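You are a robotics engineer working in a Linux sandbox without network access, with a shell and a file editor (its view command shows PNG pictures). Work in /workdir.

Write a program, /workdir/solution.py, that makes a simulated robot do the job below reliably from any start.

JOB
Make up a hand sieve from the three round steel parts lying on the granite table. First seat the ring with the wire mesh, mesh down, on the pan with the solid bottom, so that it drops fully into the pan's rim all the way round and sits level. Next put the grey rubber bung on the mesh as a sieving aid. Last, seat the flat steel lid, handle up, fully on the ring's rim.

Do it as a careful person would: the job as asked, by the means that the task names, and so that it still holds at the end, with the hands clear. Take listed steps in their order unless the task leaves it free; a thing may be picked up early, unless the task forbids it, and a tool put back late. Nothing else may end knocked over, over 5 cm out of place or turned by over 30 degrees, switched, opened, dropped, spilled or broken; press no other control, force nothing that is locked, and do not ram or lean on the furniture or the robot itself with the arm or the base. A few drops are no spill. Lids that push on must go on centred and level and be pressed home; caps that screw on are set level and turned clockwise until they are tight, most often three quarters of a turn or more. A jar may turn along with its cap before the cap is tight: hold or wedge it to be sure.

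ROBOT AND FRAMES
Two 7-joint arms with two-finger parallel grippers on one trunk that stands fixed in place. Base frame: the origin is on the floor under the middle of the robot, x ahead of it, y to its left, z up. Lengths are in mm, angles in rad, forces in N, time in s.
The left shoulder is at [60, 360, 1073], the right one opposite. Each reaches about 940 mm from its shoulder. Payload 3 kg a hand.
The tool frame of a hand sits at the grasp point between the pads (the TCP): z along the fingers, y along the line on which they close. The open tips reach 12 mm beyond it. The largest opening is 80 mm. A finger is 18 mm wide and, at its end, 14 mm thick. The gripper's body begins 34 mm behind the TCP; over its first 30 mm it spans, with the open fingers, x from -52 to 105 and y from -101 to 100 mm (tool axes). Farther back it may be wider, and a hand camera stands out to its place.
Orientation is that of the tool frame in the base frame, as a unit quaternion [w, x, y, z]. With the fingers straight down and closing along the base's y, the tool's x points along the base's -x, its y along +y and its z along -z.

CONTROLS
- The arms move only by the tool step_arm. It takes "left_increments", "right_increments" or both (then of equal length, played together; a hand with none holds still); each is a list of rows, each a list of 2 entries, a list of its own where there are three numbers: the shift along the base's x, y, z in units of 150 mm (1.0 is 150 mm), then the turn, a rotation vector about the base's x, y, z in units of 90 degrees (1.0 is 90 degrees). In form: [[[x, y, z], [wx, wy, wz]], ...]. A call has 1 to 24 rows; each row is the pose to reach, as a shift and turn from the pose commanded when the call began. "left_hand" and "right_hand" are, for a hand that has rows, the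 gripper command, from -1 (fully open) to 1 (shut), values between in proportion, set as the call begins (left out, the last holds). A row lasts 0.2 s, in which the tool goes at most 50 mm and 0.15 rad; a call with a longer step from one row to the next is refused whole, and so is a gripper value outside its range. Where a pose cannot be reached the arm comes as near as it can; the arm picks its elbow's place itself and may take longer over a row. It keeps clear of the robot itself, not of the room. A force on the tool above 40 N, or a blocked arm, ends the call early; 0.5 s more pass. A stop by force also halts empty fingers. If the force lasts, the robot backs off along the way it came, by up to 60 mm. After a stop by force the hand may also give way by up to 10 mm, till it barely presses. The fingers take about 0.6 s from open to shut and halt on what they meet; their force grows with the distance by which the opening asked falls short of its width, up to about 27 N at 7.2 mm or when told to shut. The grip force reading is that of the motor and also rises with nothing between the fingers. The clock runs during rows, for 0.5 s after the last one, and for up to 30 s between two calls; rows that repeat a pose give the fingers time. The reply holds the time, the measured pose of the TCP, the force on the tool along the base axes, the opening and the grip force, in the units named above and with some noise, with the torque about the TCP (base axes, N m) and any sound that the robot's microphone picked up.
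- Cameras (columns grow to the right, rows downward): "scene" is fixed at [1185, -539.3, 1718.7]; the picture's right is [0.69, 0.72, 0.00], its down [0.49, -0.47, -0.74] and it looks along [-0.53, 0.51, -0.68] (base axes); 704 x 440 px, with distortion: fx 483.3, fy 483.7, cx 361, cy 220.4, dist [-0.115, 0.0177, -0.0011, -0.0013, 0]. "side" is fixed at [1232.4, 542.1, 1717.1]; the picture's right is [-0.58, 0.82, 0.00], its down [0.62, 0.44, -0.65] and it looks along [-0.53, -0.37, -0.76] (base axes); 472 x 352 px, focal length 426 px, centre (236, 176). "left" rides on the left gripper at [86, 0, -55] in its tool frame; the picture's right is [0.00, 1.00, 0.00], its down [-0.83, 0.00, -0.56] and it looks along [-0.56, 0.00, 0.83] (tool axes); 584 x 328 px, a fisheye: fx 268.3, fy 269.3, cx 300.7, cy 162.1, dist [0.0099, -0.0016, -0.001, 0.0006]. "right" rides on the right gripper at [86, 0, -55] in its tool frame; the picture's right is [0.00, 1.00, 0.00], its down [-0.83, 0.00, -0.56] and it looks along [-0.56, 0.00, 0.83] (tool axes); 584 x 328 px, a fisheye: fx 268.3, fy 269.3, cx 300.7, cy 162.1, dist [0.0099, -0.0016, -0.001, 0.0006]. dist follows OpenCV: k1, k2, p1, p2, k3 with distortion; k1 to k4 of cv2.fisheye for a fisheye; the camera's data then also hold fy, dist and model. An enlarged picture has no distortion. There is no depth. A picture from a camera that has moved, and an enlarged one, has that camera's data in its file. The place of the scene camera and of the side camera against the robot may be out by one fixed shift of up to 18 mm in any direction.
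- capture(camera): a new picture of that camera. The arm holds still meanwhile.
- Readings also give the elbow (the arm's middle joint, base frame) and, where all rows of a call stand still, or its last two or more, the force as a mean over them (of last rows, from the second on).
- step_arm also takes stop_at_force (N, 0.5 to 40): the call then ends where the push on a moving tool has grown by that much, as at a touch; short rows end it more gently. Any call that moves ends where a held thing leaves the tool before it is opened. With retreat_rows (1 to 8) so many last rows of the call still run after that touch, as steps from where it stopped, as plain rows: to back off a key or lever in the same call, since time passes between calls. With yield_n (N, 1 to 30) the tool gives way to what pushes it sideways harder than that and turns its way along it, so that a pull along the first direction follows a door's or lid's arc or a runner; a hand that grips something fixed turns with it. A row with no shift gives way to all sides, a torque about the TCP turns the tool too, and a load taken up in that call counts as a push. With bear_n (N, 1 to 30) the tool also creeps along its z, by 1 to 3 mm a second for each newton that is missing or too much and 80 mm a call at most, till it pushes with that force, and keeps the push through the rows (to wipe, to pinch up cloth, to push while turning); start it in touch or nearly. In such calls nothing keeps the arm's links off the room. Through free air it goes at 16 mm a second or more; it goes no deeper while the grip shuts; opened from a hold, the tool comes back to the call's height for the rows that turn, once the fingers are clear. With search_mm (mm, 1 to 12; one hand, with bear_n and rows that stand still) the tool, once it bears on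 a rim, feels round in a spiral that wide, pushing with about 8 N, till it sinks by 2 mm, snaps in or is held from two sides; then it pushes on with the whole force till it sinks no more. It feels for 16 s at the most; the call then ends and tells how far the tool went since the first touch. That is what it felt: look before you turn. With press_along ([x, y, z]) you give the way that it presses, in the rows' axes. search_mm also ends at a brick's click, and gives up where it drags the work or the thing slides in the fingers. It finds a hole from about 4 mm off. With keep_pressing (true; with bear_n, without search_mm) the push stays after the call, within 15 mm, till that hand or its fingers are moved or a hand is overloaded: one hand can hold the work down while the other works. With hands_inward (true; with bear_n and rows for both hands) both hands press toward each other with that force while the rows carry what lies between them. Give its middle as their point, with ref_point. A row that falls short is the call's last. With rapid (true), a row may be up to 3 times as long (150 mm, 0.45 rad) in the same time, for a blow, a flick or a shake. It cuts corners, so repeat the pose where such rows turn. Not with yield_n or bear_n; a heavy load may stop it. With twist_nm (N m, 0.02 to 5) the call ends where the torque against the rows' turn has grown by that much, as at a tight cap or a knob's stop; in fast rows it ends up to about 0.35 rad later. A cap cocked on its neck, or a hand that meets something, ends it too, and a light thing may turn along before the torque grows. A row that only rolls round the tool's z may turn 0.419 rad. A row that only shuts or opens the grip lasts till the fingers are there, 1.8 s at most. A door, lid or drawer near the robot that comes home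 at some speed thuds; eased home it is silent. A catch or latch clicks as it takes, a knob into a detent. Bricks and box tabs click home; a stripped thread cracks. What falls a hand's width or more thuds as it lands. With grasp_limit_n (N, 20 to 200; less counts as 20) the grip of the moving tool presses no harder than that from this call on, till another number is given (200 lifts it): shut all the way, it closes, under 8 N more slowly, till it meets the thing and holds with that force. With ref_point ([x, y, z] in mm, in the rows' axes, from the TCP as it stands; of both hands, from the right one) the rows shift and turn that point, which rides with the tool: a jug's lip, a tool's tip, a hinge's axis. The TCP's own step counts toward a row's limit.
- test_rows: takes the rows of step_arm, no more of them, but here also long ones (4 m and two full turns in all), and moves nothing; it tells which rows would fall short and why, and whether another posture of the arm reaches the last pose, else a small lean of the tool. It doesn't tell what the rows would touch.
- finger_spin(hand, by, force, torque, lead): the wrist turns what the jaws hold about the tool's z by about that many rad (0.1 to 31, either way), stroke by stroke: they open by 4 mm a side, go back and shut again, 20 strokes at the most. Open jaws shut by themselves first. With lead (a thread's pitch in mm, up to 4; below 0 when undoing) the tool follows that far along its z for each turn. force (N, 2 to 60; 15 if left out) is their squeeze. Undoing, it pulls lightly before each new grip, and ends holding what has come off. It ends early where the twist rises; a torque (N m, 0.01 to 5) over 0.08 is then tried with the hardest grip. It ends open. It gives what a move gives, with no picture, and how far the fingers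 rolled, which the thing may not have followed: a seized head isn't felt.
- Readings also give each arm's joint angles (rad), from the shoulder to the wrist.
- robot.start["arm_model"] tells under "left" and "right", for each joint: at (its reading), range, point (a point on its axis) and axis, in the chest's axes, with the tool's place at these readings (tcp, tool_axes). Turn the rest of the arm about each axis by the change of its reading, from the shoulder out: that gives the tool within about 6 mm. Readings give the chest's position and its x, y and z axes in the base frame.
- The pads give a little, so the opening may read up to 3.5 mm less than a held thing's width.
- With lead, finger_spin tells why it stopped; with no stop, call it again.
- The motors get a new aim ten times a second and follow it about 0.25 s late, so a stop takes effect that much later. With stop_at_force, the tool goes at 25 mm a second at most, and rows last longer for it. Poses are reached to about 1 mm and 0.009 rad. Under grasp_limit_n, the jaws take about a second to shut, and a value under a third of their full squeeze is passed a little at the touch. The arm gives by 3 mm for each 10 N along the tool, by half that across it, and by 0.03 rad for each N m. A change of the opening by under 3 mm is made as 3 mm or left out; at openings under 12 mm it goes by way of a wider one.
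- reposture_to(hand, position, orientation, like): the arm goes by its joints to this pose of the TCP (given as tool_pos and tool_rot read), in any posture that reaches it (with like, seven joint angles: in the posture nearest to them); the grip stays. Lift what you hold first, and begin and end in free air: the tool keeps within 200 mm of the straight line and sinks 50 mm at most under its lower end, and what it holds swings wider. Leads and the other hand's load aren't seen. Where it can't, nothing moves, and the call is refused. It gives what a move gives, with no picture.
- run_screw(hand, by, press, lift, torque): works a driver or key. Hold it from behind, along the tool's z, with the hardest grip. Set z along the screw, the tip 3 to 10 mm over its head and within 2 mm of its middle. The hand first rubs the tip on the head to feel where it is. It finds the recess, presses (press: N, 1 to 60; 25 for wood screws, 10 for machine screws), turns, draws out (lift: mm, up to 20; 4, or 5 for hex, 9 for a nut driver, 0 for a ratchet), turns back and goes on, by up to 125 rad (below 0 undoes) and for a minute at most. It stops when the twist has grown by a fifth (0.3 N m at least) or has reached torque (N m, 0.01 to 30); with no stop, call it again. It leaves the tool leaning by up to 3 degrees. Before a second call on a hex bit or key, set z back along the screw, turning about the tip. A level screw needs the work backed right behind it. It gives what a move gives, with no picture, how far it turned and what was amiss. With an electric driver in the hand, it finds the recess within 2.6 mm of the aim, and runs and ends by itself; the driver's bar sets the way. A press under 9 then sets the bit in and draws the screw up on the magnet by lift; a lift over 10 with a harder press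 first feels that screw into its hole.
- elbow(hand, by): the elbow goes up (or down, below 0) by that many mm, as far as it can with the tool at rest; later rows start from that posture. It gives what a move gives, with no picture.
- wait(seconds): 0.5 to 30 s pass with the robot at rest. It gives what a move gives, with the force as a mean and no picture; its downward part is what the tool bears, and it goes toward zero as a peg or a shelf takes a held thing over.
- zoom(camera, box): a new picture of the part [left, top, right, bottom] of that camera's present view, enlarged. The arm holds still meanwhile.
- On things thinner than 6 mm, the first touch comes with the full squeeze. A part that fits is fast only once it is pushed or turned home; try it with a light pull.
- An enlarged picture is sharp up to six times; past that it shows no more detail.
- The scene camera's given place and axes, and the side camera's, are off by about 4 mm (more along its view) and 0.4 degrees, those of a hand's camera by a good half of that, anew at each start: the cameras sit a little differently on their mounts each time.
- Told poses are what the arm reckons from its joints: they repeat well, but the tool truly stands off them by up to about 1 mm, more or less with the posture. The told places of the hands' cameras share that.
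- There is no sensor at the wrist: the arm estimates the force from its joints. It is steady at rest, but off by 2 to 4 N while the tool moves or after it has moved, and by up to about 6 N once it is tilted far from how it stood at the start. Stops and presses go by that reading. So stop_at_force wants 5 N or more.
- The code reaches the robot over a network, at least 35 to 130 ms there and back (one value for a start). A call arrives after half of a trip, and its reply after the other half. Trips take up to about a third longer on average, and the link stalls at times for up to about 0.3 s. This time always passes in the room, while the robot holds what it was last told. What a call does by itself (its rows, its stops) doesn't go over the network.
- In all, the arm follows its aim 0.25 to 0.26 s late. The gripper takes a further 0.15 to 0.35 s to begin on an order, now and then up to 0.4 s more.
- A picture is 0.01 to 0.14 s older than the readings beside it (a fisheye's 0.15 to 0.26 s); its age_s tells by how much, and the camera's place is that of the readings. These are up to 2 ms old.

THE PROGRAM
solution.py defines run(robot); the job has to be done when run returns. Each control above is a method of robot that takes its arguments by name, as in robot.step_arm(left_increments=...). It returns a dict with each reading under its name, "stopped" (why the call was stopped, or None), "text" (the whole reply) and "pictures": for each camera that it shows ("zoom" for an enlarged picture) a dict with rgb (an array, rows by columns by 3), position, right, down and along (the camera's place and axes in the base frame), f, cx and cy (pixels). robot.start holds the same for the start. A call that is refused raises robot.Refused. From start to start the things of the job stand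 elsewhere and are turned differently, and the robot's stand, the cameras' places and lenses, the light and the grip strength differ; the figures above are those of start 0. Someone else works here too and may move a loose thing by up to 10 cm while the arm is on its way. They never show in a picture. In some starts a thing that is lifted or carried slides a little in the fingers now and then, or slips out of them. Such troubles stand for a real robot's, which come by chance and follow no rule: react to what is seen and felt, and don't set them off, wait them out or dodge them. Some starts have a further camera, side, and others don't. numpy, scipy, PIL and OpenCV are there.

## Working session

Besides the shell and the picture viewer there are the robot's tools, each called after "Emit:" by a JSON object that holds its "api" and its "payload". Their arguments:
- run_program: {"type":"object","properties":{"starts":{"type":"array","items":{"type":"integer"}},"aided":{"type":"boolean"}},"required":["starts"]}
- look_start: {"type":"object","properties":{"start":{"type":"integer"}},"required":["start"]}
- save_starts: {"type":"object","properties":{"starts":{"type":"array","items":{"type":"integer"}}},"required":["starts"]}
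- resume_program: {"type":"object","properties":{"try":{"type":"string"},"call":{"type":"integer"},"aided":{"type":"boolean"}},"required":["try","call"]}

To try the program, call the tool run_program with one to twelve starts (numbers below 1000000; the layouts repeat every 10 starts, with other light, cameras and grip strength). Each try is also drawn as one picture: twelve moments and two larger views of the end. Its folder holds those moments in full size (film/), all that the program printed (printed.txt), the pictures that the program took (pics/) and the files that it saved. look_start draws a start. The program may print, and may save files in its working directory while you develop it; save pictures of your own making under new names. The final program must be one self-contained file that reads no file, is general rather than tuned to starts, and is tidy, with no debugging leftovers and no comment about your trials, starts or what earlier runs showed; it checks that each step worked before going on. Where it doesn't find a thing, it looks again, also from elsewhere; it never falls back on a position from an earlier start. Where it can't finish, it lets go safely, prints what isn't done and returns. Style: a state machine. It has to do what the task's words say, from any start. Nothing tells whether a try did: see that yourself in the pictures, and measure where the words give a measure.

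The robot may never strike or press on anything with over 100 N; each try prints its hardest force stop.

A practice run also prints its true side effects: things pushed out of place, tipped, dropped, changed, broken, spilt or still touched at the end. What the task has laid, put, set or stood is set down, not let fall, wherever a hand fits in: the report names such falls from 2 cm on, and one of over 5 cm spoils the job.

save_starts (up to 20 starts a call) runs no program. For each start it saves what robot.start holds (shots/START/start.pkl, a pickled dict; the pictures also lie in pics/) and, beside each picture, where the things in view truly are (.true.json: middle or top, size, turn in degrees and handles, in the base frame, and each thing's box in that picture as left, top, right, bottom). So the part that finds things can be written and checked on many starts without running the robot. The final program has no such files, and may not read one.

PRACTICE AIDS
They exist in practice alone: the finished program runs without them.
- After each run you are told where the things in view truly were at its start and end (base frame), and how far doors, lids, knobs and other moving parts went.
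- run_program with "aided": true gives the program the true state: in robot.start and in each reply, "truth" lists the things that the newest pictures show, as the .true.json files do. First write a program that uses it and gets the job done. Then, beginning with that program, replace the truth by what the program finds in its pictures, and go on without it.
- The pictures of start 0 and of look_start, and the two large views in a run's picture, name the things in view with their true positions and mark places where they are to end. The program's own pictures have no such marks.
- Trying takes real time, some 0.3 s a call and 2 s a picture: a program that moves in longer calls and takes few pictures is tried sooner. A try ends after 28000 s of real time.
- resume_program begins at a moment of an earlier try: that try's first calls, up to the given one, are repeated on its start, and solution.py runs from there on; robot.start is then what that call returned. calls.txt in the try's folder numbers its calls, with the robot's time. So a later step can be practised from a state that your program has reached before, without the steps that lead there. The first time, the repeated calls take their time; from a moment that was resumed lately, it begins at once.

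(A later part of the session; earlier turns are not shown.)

```bash
cd /workdir/dev; cat head.py scene.py
```

```text
"""Make up a hand sieve: mesh ring on the pan, rubber bung on the mesh, lid on the ring.

One hand carries a part while the other hand's camera measures both that part and the rim it
has to enter, from one standpoint, so that the camera's own errors cancel. Every step is checked.
After a setback the table is surveyed again and the work goes on from what is found there.
Lengths are in mm, angles in rad, all in the robot's base frame unless said otherwise.
"""
import math
from dataclasses import dataclass
from enum import Enum
from itertools import product

import cv2
import numpy as np
from scipy.spatial.transform import Rotation

UP = np.array([0.0, 0.0, 1.0])
TURNS = np.radians(np.arange(0.0, 360.0, 15.0))

# The parts. A round part's origin is the middle of its top, the rim's crest or the lid's face;
# the lid's x axis points to its handle. The bung's origin is its middle.
NOMINAL_TABLE_Z = 870.0
WALL_RADIUS = 99.0
SKIRT_DEPTH = 8.0
RADIUS = {"pan": 102.0, "ring": 102.0, "lid": 106.0, "bung": 11.0}
HEIGHT = {"pan": 60.0, "ring": 60.0, "lid": 12.0, "bung": 26.0}
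BASE = {"ring": "pan", "bung": "ring", "lid": "ring"}
BOWLS = ("pan", "ring")
MESH_DEPTH = 49.0
HANDLE_OFFSET, HANDLE_HALF_LENGTH, HANDLE_RISE, HANDLE_WIRE = 60.0, 38.5, 19.0, 1.9
BUNG_TOP_RADIUS = 9.0
BUNG_TAPER = (RADIUS["bung"] - BUNG_TOP_RADIUS) / HEIGHT["bung"]

# The robot.
HANDS = ("left", "right")
OTHER = {"left": "right", "right": "left"}
SIDE = {"left": 1.0, "right": -1.0}
SHOULDER = {hand: np.array([60.0, 360.0 * SIDE[hand], 1073.0]) for hand in HANDS}
FINGERS_DOWN = np.diag([-1.0, 1.0, -1.0])
FINGERTIP = 12.0
CAMERA_IN_TOOL = np.array([86.0, 0.0, -55.0])
CAMERA_TILT = math.radians(34.0)


class Setback(Exception):
    """A step did not work as it should; the message says what was seen or felt."""


# ---------------------------------------------------------------------------------- geometry

def unit(v):
    return v / np.maximum(np.linalg.norm(v, axis=-1, keepdims=True), 1e-9)


def normal(v):
    """Unit vectors at right angles to these plane ones."""
    return unit(v)[..., ::-1] * (1, -1)


def turn(rotation_vector):
    return cv2.Rodrigues(np.array(rotation_vector, float))[0]


def turn_vector(matrix):
    return Rotation.from_matrix(matrix).as_rotvec()


def tipping(axis):
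    """The shortest turn that takes the vertical to this axis."""
    hinge = np.array([-axis[1], axis[0], 0.0])
    return turn(unit(hinge) * math.atan2(np.linalg.norm(hinge), axis[2]))


def heading(angle):
    return np.array([np.cos(angle), np.sin(angle), np.zeros_like(angle)]).T


def bearing(v):
    return math.atan2(v[1], v[0])


def wrap(angle):
    return (angle + math.pi) % math.tau - math.pi


def flat_distance(a, b):
    return math.hypot(a[0] - b[0], a[1] - b[1])


def disc(middle, radius, spacing):
    """A grid of points on a level disc."""
    grid = np.mgrid[-radius:radius:spacing, -radius:radius:spacing, 0:1].reshape(3, -1).T
    return middle + grid[np.linalg.norm(grid, axis=1) < radius]


@dataclass(frozen=True)
class Pose:
    """A place and an orientation; the columns of rot are the axes."""
    pos: np.ndarray
    rot: np.ndarray

    def __matmul__(self, other):
        return Pose(self.to_base(other.pos), self.rot @ other.rot)

    def inverse(self):
        return Pose(-self.rot.T @ self.pos, self.rot.T)

    def to_base(self, points):
        return points @ self.rot.T + self.pos

    def to_local(self, points):
        return (points - self.pos) @ self.rot

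    def shifted(self, shift):
        return Pose(self.pos + shift, self.rot)

    def at_height(self, z):
        return self.shifted(UP * (z - self.pos[2]))

    @property
    def axis(self):
        return self.rot[:, 2]

    @property
    def tilt(self):
        return math.acos(min(1.0, abs(self.rot[2, 2])))


def level(pos, angle=0.0):
    return Pose(np.array(pos, float), turn(UP * angle))


def angle_between(a, b):
    """The size of the turn from one pose to another."""
    return math.acos(min(1.0, max(-1.0, ((a.rot * b.rot).sum() - 1.0) / 2)))


def hand_boxes(opening):
    """The hand as boxes in the tool frame: rows of (low corner, high corner)."""
    gap = opening / 2
    boxes = [((-22, -102, -112), (22, 102, -35)),
             ((-52, -18, -84), (-22, 18, -46)),
             ((22, -8, -100), (88, 8, -66)),
             ((-46, -46, -270), (46, 46, -105)),
             ((-25, -100, -155), (25, 100, -112)),
             ((-10, gap, -10), (10, gap + 14, FINGERTIP)),
             ((-10, -gap - 14, -10), (10, -gap, FINGERTIP)),
             ((-11, gap + 8, -35), (11, gap + 27, -10)),
             ((-11, -gap - 27, -35), (11, -gap - 8, -10)),
             ((78, -15, -84), (114, 15, -49))]
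    return np.array(boxes, float)


def hidden_by_hand(eye, points, tool, opening, margin):
    """Which points a hand hides from the eye. A camera does not see its own housing."""
    hidden = np.zeros(points.shape[:-1], bool)
    way, eye = (points - eye) @ tool.rot + 1e-9, tool.to_local(eye)
    for low, high in hand_boxes(opening):
        low, high = low - margin - eye, high + margin - eye
        if np.linalg.norm(np.clip(0.0, low, high)) > 12.0:
            near = np.minimum(low / way, high / way).max(axis=-1)
            far = np.maximum(low / way, high / way).min(axis=-1)
            hidden |= (near < far) & (near > 0) & (near < 1)
    return hidden


def span(kind):
    """Where a part begins and ends along its axis."""
    return (-HEIGHT[kind] / 2, HEIGHT[kind] / 2) if kind == "bung" else (-HEIGHT[kind], 0.0)


def hidden_by_part(eye, points, kind, pose, margin):
    """Which points a part hides from the eye. The pan and the ring can be seen into."""
    way, eye = (points - eye) @ pose.rot + 1e-9, pose.to_local(eye)
    ends = (np.array(span(kind)) + (-margin, margin) - eye[2]) / way[..., 2:]
    enter, leave = np.clip(ends.min(axis=-1), 0, 1), np.clip(ends.max(axis=-1), 0, 1)
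    closest = np.clip(-(way[..., :2] @ eye[:2]) / (way[..., :2] ** 2).sum(axis=-1), enter, leave)
    passing, entering, leaving = (np.linalg.norm(eye[:2] + share[..., None] * way[..., :2], axis=-1)
                                  for share in (closest, enter, leave))
    in_bowl = ((kind in BOWLS) & (np.maximum(entering, leaving) < WALL_RADIUS - margin)
               & (eye[2] + way[..., 2] > -MESH_DEPTH))
    return (enter < leave) & (passing <= RADIUS[kind] + margin) & ~in_bowl


def lowest(kind, pose):
    """The height of a part's lowest point."""
    return (pose.pos[2] + min(end * pose.axis[2] for end in span(kind))
            - RADIUS[kind] * math.sin(pose.tilt))


def body_distance(kind, pose, points, hollow=False):
    """How far points lie outside a part, taken as a solid cylinder or, if hollow, as a bowl."""
    local, (low, high) = pose.to_local(points), span(kind)
    radius, z = np.hypot(local[..., 0], local[..., 1]), local[..., 2]
    out, over = radius - RADIUS[kind], np.maximum(z - high, low - z)
    if hollow and kind in BOWLS:
        out = np.maximum(out, np.minimum(WALL_RADIUS - 2.0 - radius, z + MESH_DEPTH))
    return np.hypot(np.maximum(out, 0), np.maximum(over, 0)) + np.minimum(np.maximum(out, over), 0)


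# ------------------------------------------------------------------------------------- scene

MESH_TEXTURE = 0.02
MIN_SUPPORT = 0.8
MIN_HELD_SUPPORT = 0.72
MIN_FOOT_SUPPORT = 0.7
MIN_BUNG_SUPPORT = 0.7
MIN_PATCH_SUPPORT = 0.6


def seat_rise(kind):
    """How far a seated part's origin lies above its base's."""
    return HEIGHT[kind] - SKIRT_DEPTH


def seat_error(kind, pose, base):
    """How a part misses its seat: (offset sideways, widest gap round the rim)."""
    local = base.inverse() @ pose
    return math.hypot(*local.pos[:2]), local.pos[2] - seat_rise(kind) + WALL_RADIUS * local.tilt


class Scene:
    """What is known of the table: its height, where the parts lie, and the other things."""

    def __init__(self):
        self.parts = {}
        self.clutter = Clutter()
        self.heights = []        # the table's height, as each measured part gave it
        self.stacked = False     # whether the ring has been seated, so that the pan goes with it

    @property
    def table_z(self):
        return float(np.median(self.heights)) if self.heights else NOMINAL_TABLE_Z

    def without(self, *kinds):
        return [(kind, pose) for kind, pose in self.parts.items() if kind not in kinds]

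    def map_clutter(self, view):
        self.clutter.add(view, self.without(), self.table_z)

    def rest_heights(self, kind):
        """The heights at which a round part can lie level: on the table, and in its seat."""
        heights = [self.table_z + HEIGHT[kind]]
        if kind != "pan":
            heights.append(self.rest_heights(BASE[kind])[-1] + seat_rise(kind))
        return heights

    def is_seated(self, kind):
        pose = self.parts[kind]
        return pose.tilt < 0.01 and abs(pose.pos[2] - self.rest_heights(kind)[-1]) < 15.0

    def _level_planes(self, kind):
        heights = self.rest_heights(kind)
        if not self.heights:
            heights = heights[0] + np.arange(-40.0, 41.0, 20.0)
        return [level([700.0, 0.0, height]) for height in heights]

    def _sloping_planes(self, kind):
        """Planes for a part that has come to lie on its base, or to lean on it."""
        if BASE.get(kind) not in self.parts:
            return []
        base = self.parts[BASE[kind]]
        return [Pose(base.pos + UP * (HEIGHT[kind] / math.cos(tilt) + WALL_RADIUS * math.tan(tilt) + rise),
                     tipping(UP + math.tan(tilt) * heading(angle)))
                for tilt, angle, rise in product((0.12, 0.3, 0.48, 0.66), TURNS[::2], (-15.0, 5.0))]

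    def _could_rest(self, kind, pose):
        """Whether a part can lie like this: level on the table, or propped up by another."""
        clear = lowest(kind, pose) - self.table_z
        if self.heights and clear < -18.0 or pose.tilt > 0.9:
            return False
        underside = pose.to_base(disc(-UP * HEIGHT[kind], RADIUS[kind], 8.0))
        gap = min((body_distance(name, other, underside).min() for name, other in self.without(kind, "bung")),
                  default=math.inf)
        on_table = pose.tilt < 0.25 and (clear < 18.0 or not self.heights)
        return gap > -25.0 and (on_table or gap < 15.0)

    def _looks_like(self, kind, view, pose, hidden_by):
        """Whether enough of a circle shows, and has mesh inside if and only if it is the ring."""
        if view.sees(pose.to_base(RADIUS[kind] * heading(TURNS)), hidden_by).mean() < 0.4:
            return False
        texture = floor_texture(view, pose, hidden_by)
        if texture is None:
            return kind in self.parts and flat_distance(pose.pos, self.parts[kind].pos) < 15.0
        return (texture > MESH_TEXTURE) == (kind == "ring")

    def find_round(self, kind, views, fallen=False):
        """Look for the pan, the ring or the lid, level or, if it may have fallen, also tilted."""
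        hidden_by = [part for part in self.without(kind, "bung") if part[0] != BASE.get(kind)]
        edges = "rim" if kind == "ring" else kind
        known = [self.parts[kind]] if kind in self.parts else []
        for planes, count in (self._level_planes(kind), 6), (self._sloping_planes(kind) * fallen, 2):
            found = []
            for view in views:
                for seed in known + circle_candidates(view, kind, planes, count)[:30]:
                    fit = fit_round(view, edges, seed, 3 if kind == "pan" else 5, hidden_by)
                    if (fit.support >= MIN_SUPPORT and self._could_rest(kind, fit.pose)
                            and self._looks_like(kind, view, fit.pose, hidden_by)):
                        distance = np.linalg.norm(fit.pose.pos - view.camera.pos)
                        found.append((fit.support - distance / 2000.0, fit.pose, view))
            if found:
                _, pose, view = max(found, key=lambda item: item[0])
                self.record(kind, find_handle(view, pose).pose if kind == "lid" else pose)
                return True
        return False

    def record(self, kind, pose):
        """Note a round part's measured pose, made exact where it plainly lies level."""
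        resting = [height for height in self.rest_heights(kind) if abs(height - pose.pos[2]) < 15.0]
        if pose.tilt < 0.03 and (resting or not self.heights):
            self.heights.append(self.table_z + pose.pos[2] - (resting or self.rest_heights(kind))[0])
            height = min(self.rest_heights(kind), key=lambda rest: abs(rest - pose.pos[2]))
            pose = level(pose.pos, bearing(pose.rot[:, 0]) if kind == "lid" else 0.0).at_height(height)
        self.parts[kind] = pose
        if kind == "ring" and self.stacked and self.is_seated("ring"):
            self.parts["pan"] = pose.shifted(-UP * seat_rise("ring"))

    def bung_places(self, middle, radius, spacing):
        """The points within this radius on which the bung could rest: on the table or the lid."""
        places = disc(middle * (1, 1, 0) + UP * self.table_z, radius, spacing)
        places = places[np.abs(places[:, 0] - self.parts["pan"].pos[0]) < 250.0]
        for kind, pose in self.without("bung"):
            distance = np.linalg.norm((places - pose.pos)[:, :2], axis=1)
            if kind == "lid":
                places[distance < RADIUS[kind], 2] = pose.pos[2]
            else:
                places = places[distance > RADIUS[kind] + 8.0]
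        return places
```

```bash
cd /workdir/dev; cat vision.py
```

```text
# ------------------------------------------------------------------------------------ vision

# Rounded edges that show in a picture, as (radius, height over the origin, half thickness).
RIM_BEAD = (100.8, -1.8, 1.8)
FOOT_FLANGE = (100.6, -50.3, 1.7)
LID_EDGE = (104.4, -2.0, 2.0)
EDGES = {"pan": (RIM_BEAD, FOOT_FLANGE), "ring": (RIM_BEAD, FOOT_FLANGE), "lid": (LID_EDGE,),
         "rim": (RIM_BEAD,), "foot": (FOOT_FLANGE,)}
OUTLINE_ANGLES = np.linspace(0.0, math.tau, 144, endpoint=False)

# A finger's edges as its hand's camera sees them: from, to (tool frame, y from the pad's face),
# and whether the edge runs along the dark pad.
FINGER_EDGES = (((9.0, 9.6, 8.0), (9.0, 9.6, -5.0), True), ((8.0, 8.7, -6.5), (-7.0, 8.7, -6.5), True),
                ((9.0, 14.2, 8.0), (9.0, 14.2, -5.0), False), ((9.0, 3.0, 9.0), (9.0, 13.5, 9.0), False),
                ((9.0, 15.3, -8.0), (9.0, 25.5, -23.0), False), ((9.0, 9.6, -8.0), (9.0, 17.4, -22.0), False))


class View:
    """A hand camera's picture, plain or enlarged, and where both hands stood for it."""

    def __init__(self, picture, hands):
        self.rgb = np.asarray(picture["rgb"], np.float32)
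        self.camera = Pose(np.array(picture["position"], float),
                           np.column_stack([picture[key] for key in ("right", "down", "along")]))
        self.focal = np.array([picture["f"], picture.get("fy", picture["f"])])
        self.centre = np.array([picture["cx"], picture["cy"]]) - 0.5
        self.fisheye = picture["dist"] if picture.get("model") == "fisheye" else None
        self.size = np.array(self.rgb.shape[1::-1])
        self.hands = hands
        self.grey = cv2.GaussianBlur(self.rgb.mean(axis=2), (0, 0), 0.8)
        self.gradient = np.dstack([cv2.Sobel(self.grey, cv2.CV_32F, 1, 0, scale=0.125),
                                   cv2.Sobel(self.grey, cv2.CV_32F, 0, 1, scale=0.125)])
        self.grain = float(np.clip(np.percentile(np.linalg.norm(self.gradient, axis=2), 35), 0.5, 2.5))

    def _bend(self, angle):
        return 1.0 + sum(k * angle ** (2 * n + 2) for n, k in enumerate(self.fisheye))

    def project(self, points):
        local = self.camera.to_local(points)
        if self.fisheye is None:
            scale = 1.0 / np.maximum(local[..., 2], 1.0)
        else:
            radius = np.maximum(np.hypot(local[..., 0], local[..., 1]), 1e-9)
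            angle = np.arctan2(radius, local[..., 2])
            scale = angle * self._bend(angle) / radius
        return local[..., :2] * scale[..., None] * self.focal + self.centre

    def rays(self, pixels):
        flat = (pixels - self.centre) / self.focal
        if self.fisheye is not None:
            angle = bent = np.maximum(np.linalg.norm(flat, axis=-1), 1e-9)
            for _ in range(4):
                angle = bent / self._bend(angle)
            flat = flat * (np.tan(angle) / bent)[..., None]
        return unit(np.concatenate([flat, np.ones_like(flat[..., :1])], axis=-1) @ self.camera.rot.T)

    def sample(self, image, pixels):
        flat = pixels.reshape(-1, 2).astype(np.float32)
        grid = np.pad(flat, ((0, -len(flat) % 1024), (0, 0))).reshape(-1, 1024, 2)
        values = cv2.remap(image, grid, None, cv2.INTER_LINEAR, borderMode=cv2.BORDER_REPLICATE)
        return values.reshape(-1, *image.shape[2:])[:len(flat)].reshape(pixels.shape[:-1] + image.shape[2:])

    def sees(self, points, parts=(), margin=3.0):
        """Which points lie in the picture, hidden neither by a hand nor by a (kind, pose) part."""
        eye, pixels = self.camera.pos, self.project(points)
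        seen = np.all((pixels > 2) & (pixels < self.size - 3), axis=-1)
        seen &= unit(points - eye) @ self.camera.axis > math.cos(math.radians(62))
        for tool, opening in self.hands:
            seen &= ~hidden_by_hand(eye, points, tool, opening, margin)
        for kind, pose in parts:
            seen &= ~hidden_by_part(eye, points, kind, pose, margin)
        return seen

    def edge_strength(self, pixels, across):
        """From -1 to 1: how clearly the picture grows brighter in the direction across."""
        gradient = self.sample(self.gradient, pixels)
        rise = (gradient * across).sum(axis=-1)
        size = np.linalg.norm(gradient, axis=-1) + 1e-6
        return rise * (rise / size) ** 2 / (size + 3.0 * self.grain)


@dataclass(frozen=True)
class Sighting:
    """A measured pose, and the share of the part's outline that bears it out."""
    pose: Pose
    support: float


def mount_error(view, tool, opening):
    """How far the camera truly sits from its given place, in its own axes, by its hand's fingers."""
    shares = np.linspace(0.0, 1.0, 8)[:, None]
    edges = np.array([(np.array(first) * (1 - shares) + np.array(last) * shares + (0.0, opening / 2, 0.0))
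                      * (1, side, 1) for first, last, _ in FINGER_EDGES for side in (-1, 1)])
    on_pad = np.repeat([pad for _, _, pad in FINGER_EDGES], 2)
    pixels = view.project(tool.to_base(edges))
    pads = view.project(tool.to_base(np.array([(9.0, side * opening / 2, 0.0) for side in (-1, 1)])))
    across = unit(pixels[:, -1:] - pixels[:, :1])[..., ::-1] * (1, -1)
    across *= np.sign(((pixels[:, :1] - np.tile(pads, (len(FINGER_EDGES), 1))[:, None]) * across).sum(
        axis=-1, keepdims=True))
    best = np.zeros(3)
    for step, count in (0.7, 14), (0.15, 5):
        trials = best + step * np.mgrid[-count:count + 1, -count:count + 1, -count:count + 1].reshape(3, -1).T * (1, 1, 2)
        points = tool.to_base(edges) - (trials @ view.camera.rot.T)[:, None, None]
        gradient = (view.sample(view.gradient, view.project(points)) * across).sum(axis=-1)
        rise = gradient / (np.abs(gradient) + 8.0 * view.grain)
        scores = np.where(on_pad, 2.0 * rise.mean(axis=2), np.abs(rise).mean(axis=2)).mean(axis=1)
        best = trials[np.argmax(scores)]
    return best, float(scores.max())


def circle_candidates(view, kind, planes, count):
    """The best places for a part's top edge on the given planes, each a Pose, by edge votes."""
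    radius, height, half = EDGES[kind][0]
    gx, gy = ((8 * view.gradient[..., n]).astype(np.int16) for n in (0, 1))
    rows, columns = np.nonzero(cv2.Canny(gx, gy, 16 * view.grain, 32 * view.grain, L2gradient=True))
    pixels = np.column_stack([columns, rows]).astype(float)
    across = unit(cv2.GaussianBlur(view.gradient, (0, 0), 1.0)[rows, columns])
    keep = view.sees(view.camera.pos + 200.0 * view.rays(pixels))
    pixels, across = pixels[keep], across[keep]
    rays = np.stack([view.rays(pixels), view.rays(pixels + 0.5 * across[:, ::-1] * (1, -1))])
    cell, cells, found = 3.0, 400, []
    for plane in planes:
        eye, local = plane.to_local(view.camera.pos) - UP * height, rays @ plane.rot
        local = local[:, local[0, :, 2] < -0.25]
        if eye[2] < 30.0:
            continue
        here, beside = eye[:2] - eye[2] * local[..., :2] / local[..., 2:]
        middles = here + (radius + half) * unit(beside - here)[:, ::-1] * (1, -1)
        index = np.round(middles / cell).astype(int) + cells // 2
        index = index[np.all((index >= 0) & (index < cells), axis=1)]
        votes = np.bincount(index[:, 0] * cells + index[:, 1], minlength=cells * cells)
        votes = cv2.GaussianBlur(votes.reshape(cells, cells).astype(np.float32), (0, 0), 1.2)
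        for _ in range(count):
            _, _, _, (column, row) = cv2.minMaxLoc(votes)
            middle = plane.to_base(cell * np.array([row - cells // 2, column - cells // 2, 0.0]))
            found.append((votes[row, column] * np.linalg.norm(middle - view.camera.pos),
                          Pose(middle, plane.rot)))
            cv2.circle(votes, (column, row), 5, 0.0, -1)
    return [pose for _, pose in sorted(found, key=lambda item: -item[0])]


def outline(view, kind, pose):
    """Points on a round part's visible edges: (points, tangents, outward, half thickness)."""
    radial = heading(OUTLINE_ANGLES) @ pose.rot.T
    edges = []
    for radius, height, half in EDGES[kind]:
        points = pose.pos + radius * radial + height * pose.axis
        sight = unit(points - view.camera.pos)
        tangents = np.cross(pose.axis, radial)
        outward = unit(np.cross(sight, tangents))
        facing = (sight * radial).sum(axis=1) < -0.2 if height == FOOT_FLANGE[1] else slice(None)
        edges.append([a[facing] for a in (points, tangents, outward, np.full(len(points), half))])
    return [np.concatenate(parts) for parts in zip(*edges)]


def fit_round(view, kind, pose, freedoms=5, hidden_by=(), windows=(7.0, 4.0, 2.0, 1.2)):
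    """Fit a round part's outline. Its freedoms, in order: x, y, z and the two tilts."""
    support = 0.0
    for window in windows:
        points, tangents, outward, half = outline(view, kind, pose)
        seen = view.sees(points, hidden_by, margin=2.0)
        if seen.sum() < 10 + 9 * freedoms:
            return Sighting(pose, 0.0)
        points, tangents, outward, half = points[seen], tangents[seen], outward[seen], half[seen, None]
        pixels = view.project(points)
        across = unit(view.project(points + tangents) - pixels)[:, ::-1] * (1, -1)
        scale = ((view.project(points + outward) - pixels) * across).sum(axis=1, keepdims=True)
        across, scale = across * np.sign(scale), np.abs(scale)
        slack = max(window, 1.2 / float(np.median(scale)))
        offsets = np.linspace(-slack, slack, 41)

        def response(shift):
            places = pixels[:, None] + ((offsets + shift) * scale)[..., None] * across[:, None]
            return view.edge_strength(places, across[:, None])

        # A bead is a bright line; the lid is a bright face, though at times before a brighter ground.
        outer = response(half)
        other = 0.6 * outer if kind == "lid" else 0.7 * response(-half)
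        match = np.maximum(-outer, 0.0) + np.maximum(other, 0.0)
        best = np.argmax(match * (1.0 - 0.25 * (offsets / slack) ** 2), axis=1)
        strength = match[np.arange(len(best)), best]
        peak = np.maximum(match - 0.8 * strength[:, None], 0.0)
        peak *= np.abs(offsets - offsets[best, None]) <= np.maximum(0.8, 1.2 / scale)
        misses = (peak @ offsets) / np.maximum(peak.sum(axis=1), 1e-6)
        found = (strength > 0.3) & (best > 0) & (best < len(offsets) - 1)

        lever = np.cross(points - pose.pos, outward) @ pose.rot[:, :2] / 100.0
        slopes = np.column_stack([outward, lever])[:, :freedoms]
        change, left = np.zeros(freedoms), misses
        for spread in slack * np.array([1.0, 0.6, 0.4, 0.3, 0.3]):
            weighted = slopes.T * (found * strength / (1.0 + (left / spread) ** 2) ** 2)
            change = np.linalg.solve(weighted @ slopes + 0.02 * np.eye(freedoms), weighted @ misses)
            left = misses - slopes @ change
        change = np.pad(change, (0, 5 - freedoms))
        pose = Pose(pose.pos + change[:3], turn(pose.rot[:, :2] @ change[3:] / 100.0) @ pose.rot)
        support = float(np.mean(found & (np.abs(left) < np.maximum(0.8, 0.6 / scale[:, 0]))))
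    return Sighting(pose, support)


def refit_held(view, kind, pose, pivot):
    """Fit a round part that may have slid down in the fingers, or swung about the point held."""
    best, merit = Sighting(pose, 0.0), 0.0
    for angle, slide in product((0.0, 0.07, 0.16, 0.26, 0.36), (0.0, 9.0, 18.0, 27.0)):
        for axis in (UP, -UP, *heading(TURNS[::3])) if angle else (UP,):
            rot = turn(angle * axis)
            seed = pose @ Pose(pivot - rot @ pivot - UP * slide, rot)
            if fit_round(view, kind, seed, windows=(9.0,)).support > 0.25:
                fit = fit_round(view, kind, seed, windows=(9.0, 6.0, 4.0, 2.0, 1.2))
                if fit.support - 0.3 * angle_between(fit.pose, pose) > merit:
                    best, merit = fit, fit.support - 0.3 * angle_between(fit.pose, pose)
        if merit > 0.85:
            break
    return best


def floor_texture(view, pose, hidden_by=()):
    """The contrast of fine detail on the floor inside a rim; None if too little of it shows."""
    grid, eye = disc(-UP * MESH_DEPTH, 86.0, 3.0), pose.to_local(view.camera.pos)
    at_rim = grid + (eye - grid) * MESH_DEPTH / (eye[2] + MESH_DEPTH)
    points = pose.to_base(grid[np.hypot(*at_rim[:, :2].T) < 88.0])
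    points = points[view.sees(points, hidden_by)]
    if len(points) < 300:
        return None
    blur = 4.0 * view.focal[0] / np.linalg.norm(pose.pos - view.camera.pos)
    smooth = cv2.GaussianBlur(view.grey, (0, 0), blur)
    detail = np.abs(view.grey - smooth) / (smooth + 10.0)
    return float(np.median(view.sample(detail, view.project(points))))


def find_handle(view, lid):
    """The lid's pose with its x axis turned to the handle, and how clearly that shows."""
    angles, radii = np.radians(np.arange(0.0, 360.0, 1.0)), HANDLE_OFFSET + np.arange(-12.0, 12.1, 1.0)
    along = np.linspace(-0.85, 0.85, 21) * HANDLE_HALF_LENGTH
    radial, tangent = heading(angles)[:, None, None], heading(angles + math.pi / 2)[:, None, None]
    points = lid.to_base(radial * radii[:, None, None] + tangent * along[:, None] + UP * HANDLE_RISE)
    pixels = view.project(points)
    across = unit(np.gradient(pixels, axis=2))[..., ::-1] * (1, -1)
    seen = view.sees(points[:, len(radii) // 2])[:, None]
    strength = (view.edge_strength(pixels, across) * seen).sum(axis=2) / np.maximum(seen.sum(axis=2), 14)
    middle = np.abs(radii - HANDLE_OFFSET) <= 5.0
    score = np.ptp(strength[:, middle], axis=1) / 2 - np.abs(strength[:, [0, -1]]).min(axis=1)
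    score = np.convolve(np.concatenate([score[-2:], score, score[:2]]), [1, 2, 3, 2, 1], "valid") / 9
    best = int(np.argmax(score))
    return Sighting(Pose(lid.pos, lid.rot @ turn(UP * angles[best])), float(score[best]))


def bung_scores(view, middles, axis):
    """How well the bung's outline, with a smooth grey inside, fits at each of these places."""
    sight = middles - view.camera.pos
    side = unit(np.cross(axis, sight))[:, None]
    away = np.cross(side, axis) * -np.sign(sight @ axis)[:, None, None]
    arc, rise = np.linspace(0.0, math.pi, 9)[:, None], np.linspace(1.0, -1.0, 7)[1:-1, None]
    flank = side * (RADIUS["bung"] + (BUNG_TOP_RADIUS - RADIUS["bung"]) * (rise + 1) / 2)
    end, rim = axis * HEIGHT["bung"] / 2, np.cos(arc) * side + np.sin(arc) * away
    shape = np.concatenate([end + BUNG_TOP_RADIUS * rim, end * rise - flank,
                            -end - RADIUS["bung"] * rim, end * rise[::-1] + flank[:, ::-1]], axis=1)
    pixels = view.project(middles[:, None] + shape)
    middle = pixels.mean(axis=1, keepdims=True)
    inward = normal(np.roll(pixels, -1, axis=1) - np.roll(pixels, 1, axis=1))
    inward *= np.sign(((middle - pixels) * inward).sum(axis=2, keepdims=True))
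    strength = view.edge_strength(pixels, inward)
    inside = view.sample(view.rgb, middle + 0.6 * (pixels - middle))
    brightness = inside.mean(axis=(1, 2)) + 10.0
    roughness = np.abs(np.diff(inside.mean(axis=2), axis=1)).mean(axis=1) / brightness
    colour = np.ptp(inside.mean(axis=1), axis=1) / brightness
    flaws = np.array([3.0 * (roughness - 0.07), 2.0 * (colour - 0.2), (brightness - 225.0) / 100.0])
    return np.maximum(strength, -0.75 * strength).mean(axis=1) - np.maximum(flaws, 0.0).sum(axis=0)


def bung_candidates(view, places, lying=False, hidden_by=(), count=4):
    """The best sightings of the bung resting on these points of a level surface."""
    middles = places + UP * (RADIUS["bung"] - 1.0 if lying else HEIGHT["bung"] / 2)
    central = unit(middles - view.camera.pos) @ view.camera.axis > math.cos(math.radians(52.0))
    middles = middles[central & view.sees(middles, hidden_by, margin=6.0)]
    if len(middles) == 0:
        return []

    def axis(angle):
        return unit(heading(angle) - BUNG_TAPER * UP) if lying else UP

    angles, batches = TURNS if lying else [0.0], np.array_split(middles, 1 + len(middles) // 5000)
    scores = np.array([np.concatenate([bung_scores(view, batch, axis(angle)) for batch in batches])
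                       for angle in angles])
    found = []
    for _ in range(count):
        which, index = np.unravel_index(np.argmax(scores), scores.shape)
        angle, middle = angles[which], middles[index]
        for step in 0.75, 0.25:
            nearby = disc(middle, 5.0 * step, step)
            trials = angle + 0.1 * step * np.array([0.0, -1.0, 1.0] if lying else [0.0])
            fine = np.array([bung_scores(view, nearby, axis(trial)) for trial in trials])
            which, index = np.unravel_index(np.argmax(fine), fine.shape)
            angle, middle = trials[which], nearby[index]
        found.append(Sighting(Pose(middle, tipping(axis(angle))), float(fine.max())))
        scores[:, np.linalg.norm(middles - middle, axis=1) < 15.0] = -1.0
    return sorted(found, key=lambda sighting: -sighting.support)


def patch_on_mesh(view, ring):
    """The smoothest bung-sized patch on the ring's mesh, and how much smoother than the weave it is."""
    middles = ring.to_base(disc(UP * (HEIGHT["bung"] / 2 - MESH_DEPTH), WALL_RADIUS - 12.0, 3.0))
    middles = middles[view.sees(middles, [("ring", ring)], margin=8.0)]
    behind = view.camera.pos + (middles - view.camera.pos) * (
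        (ring.pos[2] - MESH_DEPTH - view.camera.pos[2]) / (middles[:, 2:] - view.camera.pos[2]))
    middles = middles[np.linalg.norm((behind - ring.pos)[:, :2], axis=1) < WALL_RADIUS - 12.0]
    if len(middles) < 200:
        return Sighting(ring, 0.0)
    pixels_per_mm = np.linalg.norm(np.diff(view.project(ring.pos + np.outer((0, 1), view.camera.rot[:, 0])), axis=0))
    smooth = cv2.GaussianBlur(view.grey, (0, 0), 0.7 * pixels_per_mm)
    detail = np.hypot(*np.gradient(smooth)) / (smooth + 10.0)
    patch = disc(np.zeros(3), 8.0, 1.0)[:, :2] * pixels_per_mm
    roughness = np.median(view.sample(detail, view.project(middles)[:, None] + patch), axis=1)
    return Sighting(level(middles[np.argmin(roughness)]), 1.0 - roughness.min() / np.median(roughness))


class Clutter:
    """A map of the other things on the table: where the views don't show the bare, dark granite."""

    CELL, TALL = 4.0, 210.0
    CORNER, SHAPE = np.array([400.0, -800.0, 0.0]), (200, 400)
    SMALLEST = cv2.getStructuringElement(cv2.MORPH_ELLIPSE, (9, 9))

    def __init__(self):
        self.covered, self.bare = np.zeros(self.SHAPE), np.zeros(self.SHAPE)
        self.room, self.nearest = np.full(self.SHAPE, 1000.0), np.zeros(self.SHAPE, int)
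        self.top = 0.0

    def add(self, view, parts, table_z):
        cells = self.CELL * np.mgrid[:self.SHAPE[0], :self.SHAPE[1], :1][..., 0].transpose(1, 2, 0)
        cells += self.CORNER + UP * table_z
        colour = view.sample(cv2.blur(view.rgb, (3, 3)), view.project(cells))
        seen = view.sees(cells, parts, margin=6.0) & (unit(view.camera.pos - cells)[..., 2] > 0.55)
        beside = np.min([np.linalg.norm((cells - pose.pos)[..., :2], axis=-1) - RADIUS[kind]
                         for kind, pose in parts], axis=0) < 60.0
        if np.count_nonzero(seen & beside) < 300:
            return
        ratio = (colour + 20.0) / (np.median(colour[seen & beside], axis=0) + 20.0)
        granite = ratio.max(axis=2) < np.minimum(1.55, 1.3 * ratio.min(axis=2))
        # The parts stand in the front row: nearer than they are, the views show only the floor.
        behind = cells[..., 0] > min(pose.pos[0] for _, pose in parts)
        # Pure white counts for little, since it may be a lamp's reflection in the granite.
        self.covered += (seen & behind & ~granite) * np.where(colour.min(axis=2) > 240.0, 0.2, 1.0)
        self.bare += seen & granite
        taken = (self.covered > self.bare).astype(np.uint8)
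        taken = cv2.morphologyEx(taken, cv2.MORPH_OPEN, self.SMALLEST)
        outside, self.nearest = cv2.distanceTransformWithLabels(1 - taken, cv2.DIST_L2, 5)
        self.room = self.CELL * (outside - cv2.distanceTransform(taken, cv2.DIST_L2, 5))
        self.top = table_z + self.TALL

    def intrusions(self, points, clearance):
        """For each thing, how far the points come inside this clearance round it."""
        index = np.round((points - self.CORNER)[:, :2] / self.CELL).astype(int)
        index = tuple(np.clip(index, 0, np.array(self.SHAPE) - 1).T)
        room, things = np.maximum(self.room[index], points[:, 2] - self.top), self.nearest[index]
        return [clearance - room[things == thing].min()
                for thing in np.unique(things[room < clearance])]
```

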